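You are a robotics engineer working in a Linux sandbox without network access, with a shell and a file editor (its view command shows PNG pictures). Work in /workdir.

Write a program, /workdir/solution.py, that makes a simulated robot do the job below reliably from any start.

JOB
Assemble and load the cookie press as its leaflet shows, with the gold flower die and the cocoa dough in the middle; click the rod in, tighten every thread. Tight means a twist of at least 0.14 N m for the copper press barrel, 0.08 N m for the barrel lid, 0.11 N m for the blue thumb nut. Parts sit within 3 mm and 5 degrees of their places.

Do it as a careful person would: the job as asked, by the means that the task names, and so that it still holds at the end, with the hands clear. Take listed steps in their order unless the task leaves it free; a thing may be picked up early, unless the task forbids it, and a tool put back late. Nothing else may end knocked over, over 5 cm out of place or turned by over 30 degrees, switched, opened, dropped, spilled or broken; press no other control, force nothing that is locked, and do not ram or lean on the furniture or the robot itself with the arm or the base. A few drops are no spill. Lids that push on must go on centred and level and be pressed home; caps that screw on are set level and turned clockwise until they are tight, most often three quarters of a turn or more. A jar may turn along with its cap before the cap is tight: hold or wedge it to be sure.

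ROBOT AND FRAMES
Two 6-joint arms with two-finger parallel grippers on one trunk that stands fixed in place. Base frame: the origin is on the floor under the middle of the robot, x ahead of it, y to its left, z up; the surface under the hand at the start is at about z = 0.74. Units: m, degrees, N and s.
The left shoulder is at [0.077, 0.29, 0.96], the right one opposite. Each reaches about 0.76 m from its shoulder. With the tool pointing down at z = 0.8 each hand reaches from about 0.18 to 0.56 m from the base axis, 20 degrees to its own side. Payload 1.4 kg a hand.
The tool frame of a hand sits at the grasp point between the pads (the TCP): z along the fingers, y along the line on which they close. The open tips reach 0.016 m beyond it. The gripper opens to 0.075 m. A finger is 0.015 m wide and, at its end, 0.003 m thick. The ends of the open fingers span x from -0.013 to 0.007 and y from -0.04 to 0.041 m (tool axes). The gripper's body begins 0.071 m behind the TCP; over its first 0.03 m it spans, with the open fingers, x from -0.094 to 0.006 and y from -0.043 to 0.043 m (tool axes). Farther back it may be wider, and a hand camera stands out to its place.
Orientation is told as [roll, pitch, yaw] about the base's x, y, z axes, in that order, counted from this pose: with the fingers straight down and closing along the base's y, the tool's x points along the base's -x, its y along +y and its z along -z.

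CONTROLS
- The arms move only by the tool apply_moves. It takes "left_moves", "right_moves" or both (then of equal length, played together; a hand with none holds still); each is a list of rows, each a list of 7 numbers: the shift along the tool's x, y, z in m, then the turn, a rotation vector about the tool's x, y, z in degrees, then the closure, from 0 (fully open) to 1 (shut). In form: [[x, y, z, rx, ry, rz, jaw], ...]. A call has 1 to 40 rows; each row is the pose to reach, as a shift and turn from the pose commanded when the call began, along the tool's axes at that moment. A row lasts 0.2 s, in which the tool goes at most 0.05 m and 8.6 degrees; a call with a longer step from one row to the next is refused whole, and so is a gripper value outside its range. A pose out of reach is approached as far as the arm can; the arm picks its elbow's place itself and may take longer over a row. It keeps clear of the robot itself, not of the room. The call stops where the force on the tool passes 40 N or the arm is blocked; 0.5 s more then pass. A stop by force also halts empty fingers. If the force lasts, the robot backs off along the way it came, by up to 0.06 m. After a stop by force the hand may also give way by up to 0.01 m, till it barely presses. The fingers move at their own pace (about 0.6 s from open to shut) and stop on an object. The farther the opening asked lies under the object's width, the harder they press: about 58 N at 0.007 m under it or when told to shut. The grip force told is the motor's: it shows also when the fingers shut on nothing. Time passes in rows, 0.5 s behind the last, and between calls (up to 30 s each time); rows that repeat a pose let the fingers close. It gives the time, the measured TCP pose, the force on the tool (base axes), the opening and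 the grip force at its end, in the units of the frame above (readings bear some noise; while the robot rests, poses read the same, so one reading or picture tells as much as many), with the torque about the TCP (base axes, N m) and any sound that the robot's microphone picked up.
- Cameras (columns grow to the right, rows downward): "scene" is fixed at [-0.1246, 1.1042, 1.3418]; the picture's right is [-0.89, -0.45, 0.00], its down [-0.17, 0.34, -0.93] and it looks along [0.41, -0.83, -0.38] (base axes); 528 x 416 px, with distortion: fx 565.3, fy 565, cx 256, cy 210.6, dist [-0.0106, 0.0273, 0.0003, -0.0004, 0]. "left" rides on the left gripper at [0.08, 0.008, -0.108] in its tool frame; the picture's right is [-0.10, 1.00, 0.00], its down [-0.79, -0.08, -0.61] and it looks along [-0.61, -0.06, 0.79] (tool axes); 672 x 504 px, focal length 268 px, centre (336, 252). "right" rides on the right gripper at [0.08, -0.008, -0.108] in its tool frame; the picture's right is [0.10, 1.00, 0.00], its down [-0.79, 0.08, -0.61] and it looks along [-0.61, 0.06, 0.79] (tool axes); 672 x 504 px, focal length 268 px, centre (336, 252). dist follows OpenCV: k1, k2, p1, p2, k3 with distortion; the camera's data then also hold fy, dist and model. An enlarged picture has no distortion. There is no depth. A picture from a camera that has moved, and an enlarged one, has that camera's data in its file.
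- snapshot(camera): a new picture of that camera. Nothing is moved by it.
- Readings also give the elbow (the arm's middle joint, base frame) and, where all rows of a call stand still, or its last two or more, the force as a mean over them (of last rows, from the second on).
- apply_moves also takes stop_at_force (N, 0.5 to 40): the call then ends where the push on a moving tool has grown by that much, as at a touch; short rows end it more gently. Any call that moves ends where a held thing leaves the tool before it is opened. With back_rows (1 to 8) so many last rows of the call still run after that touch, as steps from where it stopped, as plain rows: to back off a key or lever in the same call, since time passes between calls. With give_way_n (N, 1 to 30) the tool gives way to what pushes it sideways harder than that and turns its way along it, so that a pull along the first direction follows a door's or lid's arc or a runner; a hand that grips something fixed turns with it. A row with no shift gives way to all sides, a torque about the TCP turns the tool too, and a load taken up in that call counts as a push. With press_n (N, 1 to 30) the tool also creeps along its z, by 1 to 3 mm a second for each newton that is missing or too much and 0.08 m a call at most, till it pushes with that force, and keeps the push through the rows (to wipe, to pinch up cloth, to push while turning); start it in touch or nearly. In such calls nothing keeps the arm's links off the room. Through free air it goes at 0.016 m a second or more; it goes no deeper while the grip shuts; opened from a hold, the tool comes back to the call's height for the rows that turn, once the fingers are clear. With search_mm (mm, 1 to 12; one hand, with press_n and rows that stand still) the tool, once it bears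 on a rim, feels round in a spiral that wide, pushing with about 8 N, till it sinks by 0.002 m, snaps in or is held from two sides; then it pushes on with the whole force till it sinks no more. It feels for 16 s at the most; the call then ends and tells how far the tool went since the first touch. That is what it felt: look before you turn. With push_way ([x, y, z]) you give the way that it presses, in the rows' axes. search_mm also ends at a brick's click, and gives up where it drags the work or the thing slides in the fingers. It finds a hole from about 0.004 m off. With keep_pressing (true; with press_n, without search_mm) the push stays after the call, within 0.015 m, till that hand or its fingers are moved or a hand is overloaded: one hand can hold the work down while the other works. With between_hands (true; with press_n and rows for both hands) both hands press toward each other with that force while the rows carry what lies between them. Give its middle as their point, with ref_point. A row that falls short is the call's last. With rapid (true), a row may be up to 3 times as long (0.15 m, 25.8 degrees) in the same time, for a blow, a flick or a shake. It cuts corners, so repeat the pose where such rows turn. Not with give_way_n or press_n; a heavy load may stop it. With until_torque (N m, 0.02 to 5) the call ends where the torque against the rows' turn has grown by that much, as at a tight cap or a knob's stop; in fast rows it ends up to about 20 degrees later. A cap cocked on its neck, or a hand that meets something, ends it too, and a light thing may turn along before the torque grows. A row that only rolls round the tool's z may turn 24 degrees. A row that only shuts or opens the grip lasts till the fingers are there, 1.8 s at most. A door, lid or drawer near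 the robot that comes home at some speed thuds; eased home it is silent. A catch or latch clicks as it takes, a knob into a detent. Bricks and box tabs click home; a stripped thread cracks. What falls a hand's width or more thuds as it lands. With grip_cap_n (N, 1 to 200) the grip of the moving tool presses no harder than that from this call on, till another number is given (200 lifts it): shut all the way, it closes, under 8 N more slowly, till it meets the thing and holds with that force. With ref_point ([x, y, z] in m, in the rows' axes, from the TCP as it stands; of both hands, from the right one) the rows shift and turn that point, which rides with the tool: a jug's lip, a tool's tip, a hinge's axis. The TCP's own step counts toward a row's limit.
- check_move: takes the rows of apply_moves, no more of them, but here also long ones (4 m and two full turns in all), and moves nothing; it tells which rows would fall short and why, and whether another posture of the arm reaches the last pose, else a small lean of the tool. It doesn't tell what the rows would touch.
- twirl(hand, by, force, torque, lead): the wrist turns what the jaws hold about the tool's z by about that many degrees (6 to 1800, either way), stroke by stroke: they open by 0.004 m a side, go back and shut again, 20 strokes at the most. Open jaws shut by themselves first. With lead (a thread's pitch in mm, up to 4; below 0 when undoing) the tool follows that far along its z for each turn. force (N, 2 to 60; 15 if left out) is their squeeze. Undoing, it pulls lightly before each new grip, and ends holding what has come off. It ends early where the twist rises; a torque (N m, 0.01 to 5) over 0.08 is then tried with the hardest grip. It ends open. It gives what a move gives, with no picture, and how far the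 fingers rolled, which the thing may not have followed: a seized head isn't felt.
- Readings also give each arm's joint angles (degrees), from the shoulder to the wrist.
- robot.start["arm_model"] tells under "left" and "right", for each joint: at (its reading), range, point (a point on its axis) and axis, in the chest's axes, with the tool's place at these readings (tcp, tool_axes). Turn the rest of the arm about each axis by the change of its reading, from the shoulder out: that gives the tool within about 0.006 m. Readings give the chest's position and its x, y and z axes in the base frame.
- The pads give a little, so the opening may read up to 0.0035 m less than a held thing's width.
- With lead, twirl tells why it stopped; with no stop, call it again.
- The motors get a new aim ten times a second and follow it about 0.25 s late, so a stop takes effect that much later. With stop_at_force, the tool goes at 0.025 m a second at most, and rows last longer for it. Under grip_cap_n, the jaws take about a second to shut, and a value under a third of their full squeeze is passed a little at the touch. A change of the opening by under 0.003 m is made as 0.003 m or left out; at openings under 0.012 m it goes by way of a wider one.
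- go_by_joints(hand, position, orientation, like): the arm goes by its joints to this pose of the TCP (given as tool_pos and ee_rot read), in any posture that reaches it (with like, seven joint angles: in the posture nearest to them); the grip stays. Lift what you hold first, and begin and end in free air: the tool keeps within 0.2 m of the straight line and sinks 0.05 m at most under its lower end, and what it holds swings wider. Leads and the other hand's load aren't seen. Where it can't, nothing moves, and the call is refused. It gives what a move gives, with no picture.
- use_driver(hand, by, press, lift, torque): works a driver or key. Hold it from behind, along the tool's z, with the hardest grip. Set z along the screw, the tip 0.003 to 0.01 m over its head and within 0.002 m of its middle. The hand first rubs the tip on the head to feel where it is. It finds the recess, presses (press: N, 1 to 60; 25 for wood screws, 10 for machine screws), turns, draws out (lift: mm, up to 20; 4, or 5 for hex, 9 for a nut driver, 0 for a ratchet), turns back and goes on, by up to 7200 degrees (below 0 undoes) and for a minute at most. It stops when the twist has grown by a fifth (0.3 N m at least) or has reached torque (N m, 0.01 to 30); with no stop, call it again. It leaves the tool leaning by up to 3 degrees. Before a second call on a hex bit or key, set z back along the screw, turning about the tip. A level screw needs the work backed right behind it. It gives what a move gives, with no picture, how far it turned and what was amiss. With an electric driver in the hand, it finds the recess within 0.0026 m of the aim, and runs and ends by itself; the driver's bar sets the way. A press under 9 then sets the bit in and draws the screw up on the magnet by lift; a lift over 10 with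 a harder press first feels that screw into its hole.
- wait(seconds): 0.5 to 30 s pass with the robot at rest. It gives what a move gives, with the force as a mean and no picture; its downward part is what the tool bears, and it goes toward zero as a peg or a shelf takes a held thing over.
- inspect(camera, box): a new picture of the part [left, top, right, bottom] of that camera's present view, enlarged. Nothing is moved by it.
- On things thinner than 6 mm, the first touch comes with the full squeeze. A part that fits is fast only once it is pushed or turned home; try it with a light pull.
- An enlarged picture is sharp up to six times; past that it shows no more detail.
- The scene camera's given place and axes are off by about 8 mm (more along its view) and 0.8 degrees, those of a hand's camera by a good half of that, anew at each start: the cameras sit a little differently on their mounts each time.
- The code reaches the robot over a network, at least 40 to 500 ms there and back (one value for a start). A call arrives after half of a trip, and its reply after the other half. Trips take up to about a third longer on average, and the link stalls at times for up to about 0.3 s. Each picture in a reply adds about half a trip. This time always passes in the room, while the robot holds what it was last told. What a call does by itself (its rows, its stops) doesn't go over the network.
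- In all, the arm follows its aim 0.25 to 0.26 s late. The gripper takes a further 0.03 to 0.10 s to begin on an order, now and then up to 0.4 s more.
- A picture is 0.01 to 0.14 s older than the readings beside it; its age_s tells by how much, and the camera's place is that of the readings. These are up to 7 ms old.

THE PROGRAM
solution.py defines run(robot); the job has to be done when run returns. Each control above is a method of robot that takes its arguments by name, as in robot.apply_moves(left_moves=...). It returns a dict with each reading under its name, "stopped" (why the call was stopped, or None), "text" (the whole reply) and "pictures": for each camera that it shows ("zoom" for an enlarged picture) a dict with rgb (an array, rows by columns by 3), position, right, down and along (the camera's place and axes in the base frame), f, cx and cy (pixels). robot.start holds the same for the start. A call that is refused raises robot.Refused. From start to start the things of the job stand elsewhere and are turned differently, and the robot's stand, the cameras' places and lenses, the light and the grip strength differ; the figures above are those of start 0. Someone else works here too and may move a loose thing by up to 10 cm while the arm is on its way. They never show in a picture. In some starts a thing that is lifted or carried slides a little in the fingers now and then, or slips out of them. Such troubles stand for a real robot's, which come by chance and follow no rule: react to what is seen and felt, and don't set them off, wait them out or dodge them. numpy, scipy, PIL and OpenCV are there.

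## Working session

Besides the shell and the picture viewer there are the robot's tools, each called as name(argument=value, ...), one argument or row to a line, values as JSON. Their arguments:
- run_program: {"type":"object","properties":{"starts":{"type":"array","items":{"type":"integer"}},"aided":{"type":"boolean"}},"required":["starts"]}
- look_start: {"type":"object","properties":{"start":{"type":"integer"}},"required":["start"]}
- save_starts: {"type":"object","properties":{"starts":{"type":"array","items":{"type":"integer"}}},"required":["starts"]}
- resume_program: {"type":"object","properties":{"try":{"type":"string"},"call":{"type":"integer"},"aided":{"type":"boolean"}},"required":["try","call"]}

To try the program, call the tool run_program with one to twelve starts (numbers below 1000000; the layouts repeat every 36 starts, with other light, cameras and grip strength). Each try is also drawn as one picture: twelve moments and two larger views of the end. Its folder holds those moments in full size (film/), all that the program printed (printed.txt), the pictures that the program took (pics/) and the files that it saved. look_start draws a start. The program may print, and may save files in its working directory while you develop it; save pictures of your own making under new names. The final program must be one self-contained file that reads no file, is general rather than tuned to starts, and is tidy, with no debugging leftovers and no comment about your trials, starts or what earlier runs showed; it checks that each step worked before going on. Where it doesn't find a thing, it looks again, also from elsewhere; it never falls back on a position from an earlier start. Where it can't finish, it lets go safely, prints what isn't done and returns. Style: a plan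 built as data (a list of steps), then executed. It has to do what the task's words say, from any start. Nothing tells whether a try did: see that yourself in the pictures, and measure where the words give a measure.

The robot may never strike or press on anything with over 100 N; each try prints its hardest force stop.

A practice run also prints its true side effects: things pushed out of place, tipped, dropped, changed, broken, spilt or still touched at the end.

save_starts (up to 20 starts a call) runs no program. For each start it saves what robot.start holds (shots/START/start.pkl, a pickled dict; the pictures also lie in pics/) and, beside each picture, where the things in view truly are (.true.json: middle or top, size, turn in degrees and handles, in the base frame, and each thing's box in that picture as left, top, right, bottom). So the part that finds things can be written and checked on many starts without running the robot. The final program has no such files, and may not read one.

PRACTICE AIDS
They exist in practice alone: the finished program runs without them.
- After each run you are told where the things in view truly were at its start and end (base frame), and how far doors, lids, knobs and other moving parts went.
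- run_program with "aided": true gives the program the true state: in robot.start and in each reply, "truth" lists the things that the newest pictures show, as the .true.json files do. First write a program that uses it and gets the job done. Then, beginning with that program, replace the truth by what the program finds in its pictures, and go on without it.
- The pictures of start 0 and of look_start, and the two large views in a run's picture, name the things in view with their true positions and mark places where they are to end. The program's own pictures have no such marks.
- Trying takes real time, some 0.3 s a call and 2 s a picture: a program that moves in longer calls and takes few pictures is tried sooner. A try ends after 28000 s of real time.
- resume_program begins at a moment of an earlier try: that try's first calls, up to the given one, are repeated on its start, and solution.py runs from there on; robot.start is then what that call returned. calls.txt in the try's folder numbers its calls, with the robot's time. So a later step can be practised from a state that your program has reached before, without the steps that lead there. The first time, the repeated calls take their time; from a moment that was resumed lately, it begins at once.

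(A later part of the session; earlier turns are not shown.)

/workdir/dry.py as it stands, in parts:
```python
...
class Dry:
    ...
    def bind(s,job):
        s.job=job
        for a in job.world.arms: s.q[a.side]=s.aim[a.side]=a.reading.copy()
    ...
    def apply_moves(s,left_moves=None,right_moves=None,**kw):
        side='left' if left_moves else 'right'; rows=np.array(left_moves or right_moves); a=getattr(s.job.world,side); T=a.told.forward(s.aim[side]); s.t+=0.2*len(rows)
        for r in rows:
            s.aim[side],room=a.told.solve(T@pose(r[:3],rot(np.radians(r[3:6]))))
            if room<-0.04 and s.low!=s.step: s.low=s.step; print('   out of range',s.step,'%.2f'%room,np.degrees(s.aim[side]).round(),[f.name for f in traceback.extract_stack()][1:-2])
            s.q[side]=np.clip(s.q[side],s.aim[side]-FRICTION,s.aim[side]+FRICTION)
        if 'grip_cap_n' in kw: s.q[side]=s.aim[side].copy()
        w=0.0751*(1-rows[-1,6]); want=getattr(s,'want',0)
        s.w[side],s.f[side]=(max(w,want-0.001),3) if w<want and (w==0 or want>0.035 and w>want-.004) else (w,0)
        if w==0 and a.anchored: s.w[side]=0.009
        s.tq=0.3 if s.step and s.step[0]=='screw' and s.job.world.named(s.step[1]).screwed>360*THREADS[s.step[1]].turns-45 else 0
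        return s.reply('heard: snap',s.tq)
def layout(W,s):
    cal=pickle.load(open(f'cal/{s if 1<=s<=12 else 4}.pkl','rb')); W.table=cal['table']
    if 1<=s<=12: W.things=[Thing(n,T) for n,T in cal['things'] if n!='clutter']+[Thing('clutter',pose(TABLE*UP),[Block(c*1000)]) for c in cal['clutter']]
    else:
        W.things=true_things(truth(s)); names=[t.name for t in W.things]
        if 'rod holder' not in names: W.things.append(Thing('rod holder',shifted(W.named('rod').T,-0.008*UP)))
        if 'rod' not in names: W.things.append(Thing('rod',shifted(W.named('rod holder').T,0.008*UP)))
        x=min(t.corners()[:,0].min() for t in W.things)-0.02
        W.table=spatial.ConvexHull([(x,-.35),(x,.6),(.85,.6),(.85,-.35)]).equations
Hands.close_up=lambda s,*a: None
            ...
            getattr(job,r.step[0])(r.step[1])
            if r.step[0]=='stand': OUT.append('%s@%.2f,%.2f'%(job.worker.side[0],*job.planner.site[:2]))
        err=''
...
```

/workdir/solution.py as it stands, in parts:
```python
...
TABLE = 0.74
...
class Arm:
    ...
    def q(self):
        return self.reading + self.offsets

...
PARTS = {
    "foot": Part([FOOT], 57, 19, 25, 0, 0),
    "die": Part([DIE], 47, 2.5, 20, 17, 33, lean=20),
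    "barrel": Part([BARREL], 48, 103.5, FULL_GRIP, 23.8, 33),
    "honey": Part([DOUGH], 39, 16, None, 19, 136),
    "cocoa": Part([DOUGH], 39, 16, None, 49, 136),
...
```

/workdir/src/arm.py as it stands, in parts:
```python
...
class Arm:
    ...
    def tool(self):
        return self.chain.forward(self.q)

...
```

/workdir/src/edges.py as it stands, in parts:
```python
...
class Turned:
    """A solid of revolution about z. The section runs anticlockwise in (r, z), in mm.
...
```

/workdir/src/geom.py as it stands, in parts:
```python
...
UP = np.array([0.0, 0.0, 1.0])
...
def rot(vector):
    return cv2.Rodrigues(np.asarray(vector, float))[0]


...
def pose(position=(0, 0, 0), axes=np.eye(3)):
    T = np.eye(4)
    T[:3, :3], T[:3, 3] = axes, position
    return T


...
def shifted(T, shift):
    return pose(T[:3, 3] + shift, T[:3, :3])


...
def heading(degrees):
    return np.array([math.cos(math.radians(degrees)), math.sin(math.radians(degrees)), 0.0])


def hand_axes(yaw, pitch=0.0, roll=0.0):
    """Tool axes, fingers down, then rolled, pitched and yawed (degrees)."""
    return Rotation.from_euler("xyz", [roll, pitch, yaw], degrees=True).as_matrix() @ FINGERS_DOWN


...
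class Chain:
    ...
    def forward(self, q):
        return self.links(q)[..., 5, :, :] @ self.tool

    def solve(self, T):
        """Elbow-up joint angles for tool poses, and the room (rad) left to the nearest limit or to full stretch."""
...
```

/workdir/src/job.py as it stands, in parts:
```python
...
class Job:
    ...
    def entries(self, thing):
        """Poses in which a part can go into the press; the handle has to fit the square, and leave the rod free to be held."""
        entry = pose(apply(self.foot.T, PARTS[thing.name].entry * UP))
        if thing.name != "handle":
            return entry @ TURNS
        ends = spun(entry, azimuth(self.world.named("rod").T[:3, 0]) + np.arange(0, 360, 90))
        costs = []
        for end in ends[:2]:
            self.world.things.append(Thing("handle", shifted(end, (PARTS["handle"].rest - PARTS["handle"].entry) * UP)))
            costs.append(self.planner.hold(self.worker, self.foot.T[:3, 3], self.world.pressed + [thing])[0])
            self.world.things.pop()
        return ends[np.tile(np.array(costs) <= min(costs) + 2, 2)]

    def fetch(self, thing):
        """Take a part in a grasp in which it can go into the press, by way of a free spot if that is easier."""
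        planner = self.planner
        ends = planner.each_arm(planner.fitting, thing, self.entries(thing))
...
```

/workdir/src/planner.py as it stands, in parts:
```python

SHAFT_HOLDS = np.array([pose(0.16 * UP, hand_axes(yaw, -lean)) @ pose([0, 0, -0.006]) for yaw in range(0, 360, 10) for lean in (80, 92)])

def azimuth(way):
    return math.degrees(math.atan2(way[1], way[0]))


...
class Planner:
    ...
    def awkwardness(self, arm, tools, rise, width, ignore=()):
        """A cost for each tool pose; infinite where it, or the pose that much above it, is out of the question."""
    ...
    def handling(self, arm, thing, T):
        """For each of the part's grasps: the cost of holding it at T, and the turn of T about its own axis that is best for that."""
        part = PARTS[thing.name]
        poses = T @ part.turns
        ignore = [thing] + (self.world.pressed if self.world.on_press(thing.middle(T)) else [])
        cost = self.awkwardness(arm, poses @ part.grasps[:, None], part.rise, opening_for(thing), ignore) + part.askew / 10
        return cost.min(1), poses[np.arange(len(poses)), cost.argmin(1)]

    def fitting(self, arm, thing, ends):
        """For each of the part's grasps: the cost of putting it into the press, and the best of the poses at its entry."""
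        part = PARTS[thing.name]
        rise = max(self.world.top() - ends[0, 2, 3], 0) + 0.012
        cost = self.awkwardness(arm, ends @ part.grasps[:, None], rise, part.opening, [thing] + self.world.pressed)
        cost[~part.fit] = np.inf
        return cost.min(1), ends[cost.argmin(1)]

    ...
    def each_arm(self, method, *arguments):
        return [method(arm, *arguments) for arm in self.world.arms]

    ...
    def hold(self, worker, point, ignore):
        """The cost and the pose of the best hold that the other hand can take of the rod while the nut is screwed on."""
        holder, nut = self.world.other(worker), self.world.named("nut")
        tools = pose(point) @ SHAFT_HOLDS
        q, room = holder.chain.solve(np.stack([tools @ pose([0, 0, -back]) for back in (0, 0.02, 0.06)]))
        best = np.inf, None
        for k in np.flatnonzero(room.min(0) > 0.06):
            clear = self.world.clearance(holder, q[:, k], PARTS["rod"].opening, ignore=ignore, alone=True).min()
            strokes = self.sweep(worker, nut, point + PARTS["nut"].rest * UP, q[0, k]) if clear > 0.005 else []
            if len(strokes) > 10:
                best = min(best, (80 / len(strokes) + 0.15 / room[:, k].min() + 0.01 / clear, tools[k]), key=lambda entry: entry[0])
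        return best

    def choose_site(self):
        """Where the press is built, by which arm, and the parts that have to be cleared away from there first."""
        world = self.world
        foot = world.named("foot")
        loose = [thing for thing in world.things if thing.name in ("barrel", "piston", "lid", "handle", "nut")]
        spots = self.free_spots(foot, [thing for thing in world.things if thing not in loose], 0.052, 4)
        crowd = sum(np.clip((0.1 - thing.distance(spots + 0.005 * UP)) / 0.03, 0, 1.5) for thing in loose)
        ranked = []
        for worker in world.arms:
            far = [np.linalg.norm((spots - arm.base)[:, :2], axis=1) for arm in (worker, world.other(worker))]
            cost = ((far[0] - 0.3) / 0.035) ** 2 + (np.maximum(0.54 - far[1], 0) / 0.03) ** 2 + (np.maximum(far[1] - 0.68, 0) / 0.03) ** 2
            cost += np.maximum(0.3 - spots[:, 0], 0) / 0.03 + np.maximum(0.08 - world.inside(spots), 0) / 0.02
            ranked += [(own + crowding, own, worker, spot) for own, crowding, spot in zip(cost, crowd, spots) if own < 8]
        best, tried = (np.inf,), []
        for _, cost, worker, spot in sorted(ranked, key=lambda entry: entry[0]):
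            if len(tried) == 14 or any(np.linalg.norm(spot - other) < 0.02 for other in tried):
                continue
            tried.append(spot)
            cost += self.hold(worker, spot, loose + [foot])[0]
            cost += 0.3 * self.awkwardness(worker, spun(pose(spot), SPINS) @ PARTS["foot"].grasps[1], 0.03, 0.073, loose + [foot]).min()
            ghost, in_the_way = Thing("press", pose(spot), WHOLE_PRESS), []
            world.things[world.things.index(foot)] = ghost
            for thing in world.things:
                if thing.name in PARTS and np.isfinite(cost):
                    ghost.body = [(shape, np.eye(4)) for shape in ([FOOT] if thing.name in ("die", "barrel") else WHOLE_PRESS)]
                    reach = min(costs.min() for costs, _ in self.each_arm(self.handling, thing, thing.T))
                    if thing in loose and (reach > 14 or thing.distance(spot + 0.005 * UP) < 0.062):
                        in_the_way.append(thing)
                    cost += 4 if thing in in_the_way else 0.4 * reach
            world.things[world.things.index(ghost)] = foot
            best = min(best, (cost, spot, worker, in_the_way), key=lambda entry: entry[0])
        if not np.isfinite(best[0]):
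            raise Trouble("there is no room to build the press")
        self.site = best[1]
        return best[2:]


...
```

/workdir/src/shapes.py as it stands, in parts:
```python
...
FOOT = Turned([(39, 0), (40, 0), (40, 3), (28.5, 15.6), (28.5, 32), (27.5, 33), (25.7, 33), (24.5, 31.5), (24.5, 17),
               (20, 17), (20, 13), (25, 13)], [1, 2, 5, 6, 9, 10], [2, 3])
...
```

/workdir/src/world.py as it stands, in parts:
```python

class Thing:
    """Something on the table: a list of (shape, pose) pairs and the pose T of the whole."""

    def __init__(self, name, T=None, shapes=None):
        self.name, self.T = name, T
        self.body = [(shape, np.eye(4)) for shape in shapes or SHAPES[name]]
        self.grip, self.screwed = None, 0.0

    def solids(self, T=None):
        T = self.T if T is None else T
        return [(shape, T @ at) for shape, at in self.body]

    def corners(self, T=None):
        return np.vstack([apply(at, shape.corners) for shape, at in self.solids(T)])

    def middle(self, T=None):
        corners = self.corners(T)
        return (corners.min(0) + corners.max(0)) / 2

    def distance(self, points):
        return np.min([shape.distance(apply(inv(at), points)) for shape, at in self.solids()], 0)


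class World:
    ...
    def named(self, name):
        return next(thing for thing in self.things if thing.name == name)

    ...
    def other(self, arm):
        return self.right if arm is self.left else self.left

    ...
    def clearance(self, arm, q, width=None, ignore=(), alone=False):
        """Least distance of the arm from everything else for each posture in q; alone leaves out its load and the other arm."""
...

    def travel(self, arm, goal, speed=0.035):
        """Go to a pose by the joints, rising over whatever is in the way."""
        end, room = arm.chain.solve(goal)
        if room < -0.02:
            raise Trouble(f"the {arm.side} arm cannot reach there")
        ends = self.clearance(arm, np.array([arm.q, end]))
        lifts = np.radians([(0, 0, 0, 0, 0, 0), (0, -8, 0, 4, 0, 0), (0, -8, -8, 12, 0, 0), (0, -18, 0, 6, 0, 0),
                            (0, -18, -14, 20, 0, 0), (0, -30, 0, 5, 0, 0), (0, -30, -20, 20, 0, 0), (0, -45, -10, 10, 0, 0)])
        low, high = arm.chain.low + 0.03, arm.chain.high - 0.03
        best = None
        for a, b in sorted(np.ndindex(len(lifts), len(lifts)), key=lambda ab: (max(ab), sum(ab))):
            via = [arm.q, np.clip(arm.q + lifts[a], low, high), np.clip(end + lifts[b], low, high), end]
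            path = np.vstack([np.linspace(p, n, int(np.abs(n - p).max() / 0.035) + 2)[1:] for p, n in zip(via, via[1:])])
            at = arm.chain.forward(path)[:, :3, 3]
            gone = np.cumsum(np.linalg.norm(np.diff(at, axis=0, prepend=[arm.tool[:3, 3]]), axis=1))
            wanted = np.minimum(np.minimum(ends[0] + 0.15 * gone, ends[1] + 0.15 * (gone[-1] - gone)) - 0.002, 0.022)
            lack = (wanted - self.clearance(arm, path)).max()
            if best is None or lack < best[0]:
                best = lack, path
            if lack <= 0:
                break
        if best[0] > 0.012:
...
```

```bash
cd /workdir && python3 - <<'EOF'
def sub(f,a,b,n=1):
    s=open(f).read(); assert s.count(a)>=1,(f,a); open(f,'w').write(s.replace(a,b,n))
sub('dry.py',"T=a.told.forward(s.aim[side]); s.t+=0.2*len(rows)","T=s.cart.setdefault(side,a.told.forward(s.aim[side])); s.t+=0.2*len(rows); s.cart[side]=T@pose(rows[-1,:3],rot(np.radians(rows[-1,3:6])))")
sub('dry.py',"s.q={};","s.q={}; s.cart={};")
sub('dry.py',"            if r.step[0]=='stand'","            if len(sys.argv)==2: OUT.append('[%d %.0f]'%(r.n,r.t))\n            if r.step[0]=='stand'")
sub('dry.py',"(.85,.6),(.85,-.35)","(.85,.6),(.85,-.27)"); sub('dry.py',"(x,-.35)","(x,-.27)")
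sub('src/planner.py','''SHAFT_HOLDS = np.array([pose(0.16 * UP, hand_axes(yaw, -lean)) @ pose([0, 0, -0.006]) for yaw in range(0, 360, 10) for lean in (80, 92)])''',
 '''SHAFT_HOLDS = np.array([pose(0.16 * UP, hand_axes(yaw, -lean)) @ pose([0, 0, -0.006]) for yaw in range(0, 360, 10) for lean in (86, 92)])''')
sub('src/planner.py','''                best = min(best, (80 / len(strokes) + 0.15 / room[:, k].min() + 0.01 / clear, tools[k]), key=lambda entry: entry[0])
''','''                cost = 80 / len(strokes) + 0.15 / room[:, k].min() + 0.01 / clear + 0.7 * (q[0, k, 4] - math.pi / 2) ** 2
                best = min(best, (cost, tools[k]), key=lambda entry: entry[0])
''')
sub('src/planner.py','''                    reach = min(costs.min() for costs, _ in self.each_arm(self.handling, thing, thing.T))
                    if thing in loose and (reach > 14 or''','''                    reach = min(self.handling(arm, thing, thing.T)[0].min() + 4 * (arm is not worker) for arm in world.arms)
                    if thing in loose and (reach > 25 or''')
sub('src/planner.py',"cost += 4 if thing in in_the_way else 0.4 * reach","cost += 0.4 * (min(reach, 12) + 6 if thing in in_the_way else reach)")
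EOF
python3 dry.py 0
cat > t43.py <<'EOF'
from dry import *
for s in (3,18):
    r=Dry(); job=Job(r); r.bind(job); W=job.world; layout(W,s); t=W.named('handle'); P=job.planner
    print(t.middle(),azimuth(t.T[:3,0]),[(np.linalg.norm((t.middle()-a.base)[:2]),azimuth(t.middle()-a.base)) for a in W.arms])
    for a in W.arms: print(P.handling(a,t,t.T)[0])
    W.things=[t]
    for a in W.arms: print(P.handling(a,t,t.T)[0])
    part=PARTS['handle']
    for a in W.arms:
        tools=t.T@part.turns@part.grasps[:,None]; q,room=a.chain.solve(tools); print(room[[6,7,8,10,11,12]].max(1), [W.clearance(a,q[k,room[k].argmax()][None],0.06,[t],True)[0]*1000 for k in (6,7,8)])
EOF
python3 t43.py
```

```text
0 10s 856 1217 foo:L0/2 [16 30] l@0.35,0.23 die:L0/3 [30 53] bar:L38/14 [48 96] [292 380] hon:L0/4 [314 418] coc:L0/3 [336 453] hon:L10/4 [358 489] pis:L0/2 [377 521] rod:L27/5 [397 556] [402 568] lid:L20/4 [440 629] [669 909] han:L0/4 [693 957] nut:L10/3 [710 988] [853 1202] [856 1217] 
[0.67 0.02 0.75] 65.95328365009857 [(np.float64(0.6728643438134384), -24.391395965429027), (np.float64(0.6921032229993563), 27.73835164608639)]
[inf inf inf inf inf inf inf inf inf inf inf inf inf]
[inf inf inf inf inf inf inf inf inf inf inf inf inf]
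[inf inf inf inf inf inf inf inf inf inf inf inf inf]
[  inf   inf   inf   inf   inf   inf   inf   inf 14.07   inf   inf 11.95 11.09]
[-0.59 -0.42 -0.26 -0.64 -0.48 -0.33] [np.float64(7.209988852265753), np.float64(8.303541509684148), np.float64(9.004048341483712)]
[-0.37 -0.14  0.07 -0.1   0.12  0.31] [np.float64(8.254398227354404), np.float64(8.927446337258166), np.float64(8.92900963011511)]
[0.66 0.12 0.75] 78.0 [(np.float64(0.6262822221458949), -16.61932813453033), (np.float64(0.7327978041560987), 35.05351192059095)]
[inf inf inf inf inf inf inf inf inf inf inf inf inf]
[inf inf inf inf inf inf inf inf inf inf inf inf inf]
[  inf   inf   inf   inf   inf   inf   inf 12.87 13.77   inf   inf 13.07 13.87]
[inf inf inf inf inf inf inf inf inf inf inf inf inf]
[0.05 0.22 0.37 0.03 0.18 0.33] [np.float64(8.87885160849688), np.float64(8.905062546740167), np.float64(8.91729387344486)]
[-0.88 -0.63 -0.41 -0.61 -0.38 -0.16] [np.float64(7.551244664943829), np.float64(8.980995693980027), np.float64(9.807103950152158)]
```

```bash
cd /workdir && python3 - <<'EOF'
s=open('src/planner.py').read()
a=s.index('            ghost, in_the_way = '); b=s.index('            best = min(best, (cost, spot, worker, in_the_way)')
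s=s[:a]+'''            in_the_way = []
            for thing in parts if np.isfinite(cost) else []:
                reach = self.reach(thing, worker, parts, spot)
                if thing in loose and (reach > unhindered[thing, worker] + 5 or thing.distance(spot + 0.005 * UP) < 0.062):
                    in_the_way.append(thing)
                cost += 0.4 * (unhindered[thing, worker] + 6 if thing in in_the_way else reach)
'''+s[b:]
s=s.replace('''        best, tried = (np.inf,), []
''','''        unhindered = {(thing, arm): self.reach(thing, arm, parts) for thing in parts for arm in {entry[2] for entry in ranked}}
        best, tried = (np.inf,), []
''')
s=s.replace('''        loose = [thing for thing in world.things if thing.name in ("barrel", "piston", "lid", "handle", "nut")]
''','''        parts = [thing for name in list(PARTS)[1:] for thing in world.things if thing.name == name]
        loose = [thing for thing in parts if thing.name in ("barrel", "piston", "lid", "handle", "nut")]
''')
s=s.replace('''    def choose_site(self):''','''    def reach(self, thing, worker, parts, site=None):
        """The cost of taking a part when its turn comes: with those before it gone, and the press at the site if one is given."""
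        world, now = self.world, self.world.things
        world.things = [other for other in now if other.name != "foot" and other not in parts[:parts.index(thing)]]
        if site is not None:
            world.things.append(Thing("press", pose(site), [FOOT] if thing.name in ("die", "barrel") else WHOLE_PRESS))
        cost = min(self.handling(arm, thing, thing.T)[0].min() + 4 * (arm is not worker) for arm in world.arms)
        world.things = now
        return min(cost, 60)

    def choose_site(self):''')
open('src/planner.py','w').write(s)
s=open('dry.py').read()
s=s.replace("s.tq=0.3 if s.step and s.step[0]=='screw' and s.job.world.named(s.step[1]).screwed>360*THREADS[s.step[1]].turns-45 else 0","s.tq=0.3 if s.step and s.step[0]=='screw' and s.job.world.named(s.step[1]).screwed>360*THREADS[s.step[1]].turns-65 else 0\n        if len(sys.argv)==2 and s.step==('screw','barrel') and s.n<110: print(len(rows),[f.name for f in traceback.extract_stack()][2:-2][:2],end=' ')")
open('dry.py','w').write(s)
EOF
python3 dry.py 0 | cut -c1-1500; (python3 dry.py $(seq 0 17) > /tmp/a.txt &  python3 dry.py $(seq 18 35) > /tmp/b.txt; wait); cat /tmp/a.txt /tmp/b.txt | grep "FAIL\|range\|r@" | sed 's/ [a-z]*:[LR][0-9]*.[0-9]*//g' | cut -c1-260
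```

```text
21 ['approach', 'travel'] 5 ['slide', 'follow'] 1 ['turn_to', 'shut'] 2 ['turn_to', 'shut'] 1 ['twist', 'follow'] 6 ['twist', 'follow'] 2 ['twist', 'follow'] 1 ['set_jaw', 'relax'] 2 ['set_jaw'] 3 ['turn_to', 'follow'] 1 ['turn_to', 'shut'] 2 ['turn_to', 'shut'] 1 ['twist', 'follow'] 1 ['twist', 'follow'] 1 ['twist', 'follow'] 1 ['set_jaw', 'relax'] 2 ['set_jaw'] 6 ['turn_to', 'follow'] 1 ['turn_to', 'shut'] 2 ['turn_to', 'shut'] 1 ['twist', 'follow'] 6 ['twist', 'follow'] 2 ['twist', 'follow'] 1 ['set_jaw', 'relax'] 2 ['set_jaw'] 3 ['turn_to', 'follow'] 1 ['turn_to', 'shut'] 2 ['turn_to', 'shut'] 1 ['twist', 'follow'] 1 ['twist', 'follow'] 1 ['twist', 'follow'] 1 ['set_jaw', 'relax'] 2 ['set_jaw'] 6 ['turn_to', 'follow'] 1 ['turn_to', 'shut'] 2 ['turn_to', 'shut'] 1 ['twist', 'follow'] 6 ['twist', 'follow'] 2 ['twist', 'follow'] 1 ['set_jaw', 'relax'] 2 ['set_jaw'] 3 ['turn_to', 'follow'] 1 ['turn_to', 'shut'] 2 ['turn_to', 'shut'] 1 ['twist', 'follow'] 1 ['twist', 'follow'] 1 ['twist', 'follow'] 1 ['set_jaw', 'relax'] 2 ['set_jaw'] 6 ['turn_to', 'follow'] 1 ['turn_to', 'shut'] 2 ['turn_to', 'shut'] 1 ['twist', 'follow'] 6 ['twist', 'follow'] 2 ['twist', 'follow'] 1 ['set_jaw', 'relax'] 2 ['set_jaw'] 3 ['turn_to', 'follow'] 1 ['turn_to', 'shut'] 2 ['turn_to', 'shut'] 1 ['twist', 'follow'] 1 ['twist', 'follow'] 0 9s 837 1198 foo:L0/2 [16 30] l@0.35,0.23 die:L0/3 [30 53] bar:L38/14 [48 96] [292 380] hon:L0/4 [314 418] coc:L0/3 [336 453] hon:L10/4 [358 489] pis:L0/2 [377 521] r
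9 12s 744 1089 l@0.36,0.19 FAIL ('insert', 'nut') Trouble('the left arm has no free way') ['insert:167', 'fetch:115', 'take:48', 'take:87', 'approach:62', 'travel:118']
18 4s 432 655 l@0.43,0.32 FAIL ('insert', 'rod') Trouble('neither hand can get at the rod') ['insert:167', 'fetch:116', 'put_aside:73']
```

```bash
cd /workdir && sed -i '/if len(sys.argv)==2 and s.step/d' dry.py && grep -h "^3 \|^9 \|^18 " /tmp/a.txt /tmp/b.txt | cut -c1-200; cat > t43.py <<'EOF'
from dry import *
r=Dry(); job=Job(r); r.bind(job); W=job.world; layout(W,18); t=W.named('rod'); P=job.planner
print(t.middle(),[(np.linalg.norm((t.middle()-a.base)[:2]),azimuth(t.middle()-a.base)) for a in W.arms])
W.things=[x for x in W.things if x.name in ('rod','rod holder','lid','handle','nut','plate')]
for a in W.arms: print(P.handling(a,t,t.T)[0])
W.things=[t]
for a in W.arms: print(P.handling(a,t,t.T)[0])
W.things=[]
for d in (.3,.35,.4,.45,.5,.55,.58,.6,.62):
    W.pressed=[Thing('foot',pose(W.right.base+d*heading(45)+TABLE*UP),[Turned([(0,0),(30,0),(30,136),(0,136)],[],[])])]; print(d,P.fitting(W.right,t,W.pressed[0].T@pose([0,0,.138])@TURNS)[0])
r=Dry(); job=Job(r); r.bind(job); layout(job.world,9); W=job.world; OUT=[]
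import dry; dry.OUT=[]
try:
    for r.step in PLAN[1:]: getattr(job,r.step[0])(r.step[1])
except Trouble as e: print(e,np.degrees(W.left.q),W.named('nut').T[:3,3],job.foot.T[:3,3],W.clearance(W.left,W.left.q[None]),W.left.tool[:3,3])
EOF
python3 t43.py
```

```text
3 13s 880 1301 lid:L0/6 foo:L0/2 l@0.37,0.24 die:L0/3 bar:L38/13 hon:L20/6 coc:L10/4 hon:R10/7 hon:L0/2 pis:L0/2 rod:L40/10 lid:L10/3 han:R45/14 han:L10/4 nut:L10/3 
9 12s 744 1089 foo:L0/2 l@0.36,0.19 die:L0/3 bar:L21/20 bar:R49/15 hon:L10/4 coc:L0/3 hon:L10/4 pis:L27/7 pis:L0/2 rod:R34/8 lid:L20/4 han:R20/9 han:L10/4 nut:L0/3 FAIL ('insert', 'nut') Trouble('the 
18 4s 432 655 bar:L2/6 foo:L20/5 l@0.43,0.32 die:L0/5 bar:L49/13 hon:R0/7 hon:L10/2 coc:L20/5 hon:R0/7 hon:L10/2 pis:L0/3 FAIL ('insert', 'rod') Trouble('neither hand can get at the rod') ['insert:167
[ 0.64 -0.07  0.79] [(np.float64(0.6925183822657706), -32.79814037314478), (np.float64(0.6238217291630679), 21.129750555236754)]
[inf inf inf inf inf inf inf inf inf]
[ inf  inf  inf  inf  inf  inf 5.48 6.3  7.4 ]
[inf inf inf inf inf inf inf inf inf]
[ inf  inf  inf  inf  inf  inf 4.88 5.7  6.81]
0.3 [1.37 0.72 0.78 1.46 2.25 3.36 4.58 5.82 7.17]
0.35 [1.51 0.85 0.76 1.42 2.23 3.33 4.54 5.68 6.92]
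0.4 [1.74 1.45 0.83 1.43 2.23 3.29 4.41 5.5  6.72]
0.45 [2.13 2.71 1.17 1.46 2.21 3.24 4.34 5.41 6.62]
0.5 [3.04  inf  inf 1.76 2.23 3.21 4.29 5.34 6.53]
0.55 [ inf  inf  inf  inf 3.92 3.36 4.33 5.35 6.5 ]
0.58 [ inf  inf  inf  inf  inf 4.25 4.47 5.4  6.53]
0.6 [ inf  inf  inf  inf  inf  inf 4.8  5.5  6.58]
0.62 [ inf  inf  inf  inf  inf  inf  inf 5.75 6.66]
the left arm has no free way [20.26 10.44 92.05 67.64 88.31 -9.63] [0.29 0.26 0.74] [0.36 0.19 0.74] [0.02] [0.36 0.19 0.98]
```

```bash
cd /workdir && python3 - <<'EOF'
s=open('src/world.py').read()
a=s.index('        lifts = np.radians([(0, 0'); b=s.index('            at = arm.chain.forward(path)[:, :3, 3]')
s=s[:a]+'''        ups, downs = self.ways_up(arm, arm.q), self.ways_up(arm, end)
        best = None
        for a, b in sorted(np.ndindex(len(ups), len(downs)), key=lambda ab: (max(ab), sum(ab))):
            via = np.vstack([ups[a], downs[b][::-1]])
            path = np.vstack([np.linspace(p, n, int(np.abs(n - p).max() / 0.035) + 2)[1:] for p, n in zip(via, via[1:])])
'''+s[b:]
s=s.replace('''    def travel(self''','''    def ways_up(self, arm, q):
        """Joint paths that lift the hand from a posture, the lowest first: straight up, or by raising the arm."""
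        ways = [np.array([q, np.clip(q + lift, arm.chain.low + 0.03, arm.chain.high - 0.03)]) for lift in LIFTS]
        path, room = arm.chain.solve(np.array([shifted(arm.chain.forward(q), height * UP) for height in np.arange(1, 9) * 0.03]))
        ways += [np.vstack([q, path[:count]]) for count in (2, 4, 6, 8) if room[:count].min() > 0.03]
        return [q[None]] + sorted(ways, key=lambda way: arm.chain.forward(way[-1])[2, 3])

    def travel(self''')
s=s.replace('''

class Thing:''','''

LIFTS = np.radians([(0, -8, 0, 4, 0, 0), (0, -8, -8, 12, 0, 0), (0, -18, 0, 6, 0, 0), (0, -18, -14, 20, 0, 0), (0, -30, 0, 5, 0, 0),
                    (0, -30, -20, 20, 0, 0), (0, -45, -10, 10, 0, 0)])


class Thing:''')
open('src/world.py','w').write(s)
s=open('src/planner.py').read()
s=s.replace('''        cost = min(self.handling(arm, thing, thing.T)[0].min() + 4 * (arm is not worker) for arm in world.arms)
        world.things = now
        return min(cost, 60)
''','''        costs = []
        for arm in world.arms:
            cost = self.handling(arm, thing, thing.T)[0]
            if thing.name == "rod" and site is not None:
                ends = pose(site + PARTS["rod"].entry * UP) @ TURNS @ PARTS["rod"].grasps[:, None]
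                cost = cost + self.awkwardness(arm, ends, 0.02, 0.02, world.things[-1:]).min(1) - 4 * (arm is not worker)
            costs.append(cost.min() + 4 * (arm is not worker))
        world.things = now
        return min(*costs, 60)
''')
s=s.replace('''with those before it gone, and the press at the site if one is given."""''','''with those before it gone, and the press at the site if one is given.

        The rod cannot be put down on the way, so the same hand has to get it into the press."""''')
open('src/planner.py','w').write(s)
EOF
(python3 dry.py $(seq 0 17) > /tmp/a.txt &  python3 dry.py $(seq 18 35) > /tmp/b.txt; wait); cat /tmp/a.txt /tmp/b.txt | grep "FAIL\|range\|r@\|^18" | cut -c1-260; cat /tmp/a.txt /tmp/b.txt | grep -o "[lr]@[0-9.,-]*" | tr '\n' ' '
```

```text
9 11s 744 1081 foo:L0/2 l@0.34,0.18 die:L0/3 bar:L21/20 bar:R49/15 hon:L10/4 coc:L0/3 hon:L10/4 pis:L27/7 pis:L0/2 rod:R34/8 lid:L20/4 han:R20/9 han:L10/4 nut:L10/3 FAIL ('insert', 'nut') Trouble('the left arm has no free way') ['insert:167', 'fetch:115', 'tak
18 4s 432 656 bar:L2/6 foo:L20/5 l@0.43,0.32 die:L0/5 bar:L49/13 hon:R0/7 hon:L10/2 coc:L20/5 hon:R0/7 hon:L10/2 pis:L0/3 FAIL ('insert', 'rod') Trouble('neither hand can get at the rod') ['insert:167', 'fetch:116', 'put_aside:73']
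l@0.35,0.23 l@0.37,0.17 l@0.37,0.23 l@0.36,0.14 l@0.37,0.29 l@0.31,0.35 l@0.31,0.17 l@0.34,0.19 l@0.36,0.34 l@0.34,0.18 l@0.35,0.30 l@0.32,0.16 l@0.36,0.24 l@0.34,0.34 l@0.35,0.32 l@0.34,0.17 l@0.35,0.18 l@0.31,0.35 l@0.43,0.32 l@0.36,0.34 l@0.36,0.23 l@0.37,0.23 l@0.35,0.24 l@0.36,0.31 l@0.35,0.34 l@0.38,0.25 l@0.41,0.28 l@0.36,0.26 l@0.32,0.24 l@0.36,0.25 l@0.37,0.28 l@0.36,0.30 l@0.36,0.30 l@0.37,0.22 l@0.41,0.29 l@0.35,0.20 
```

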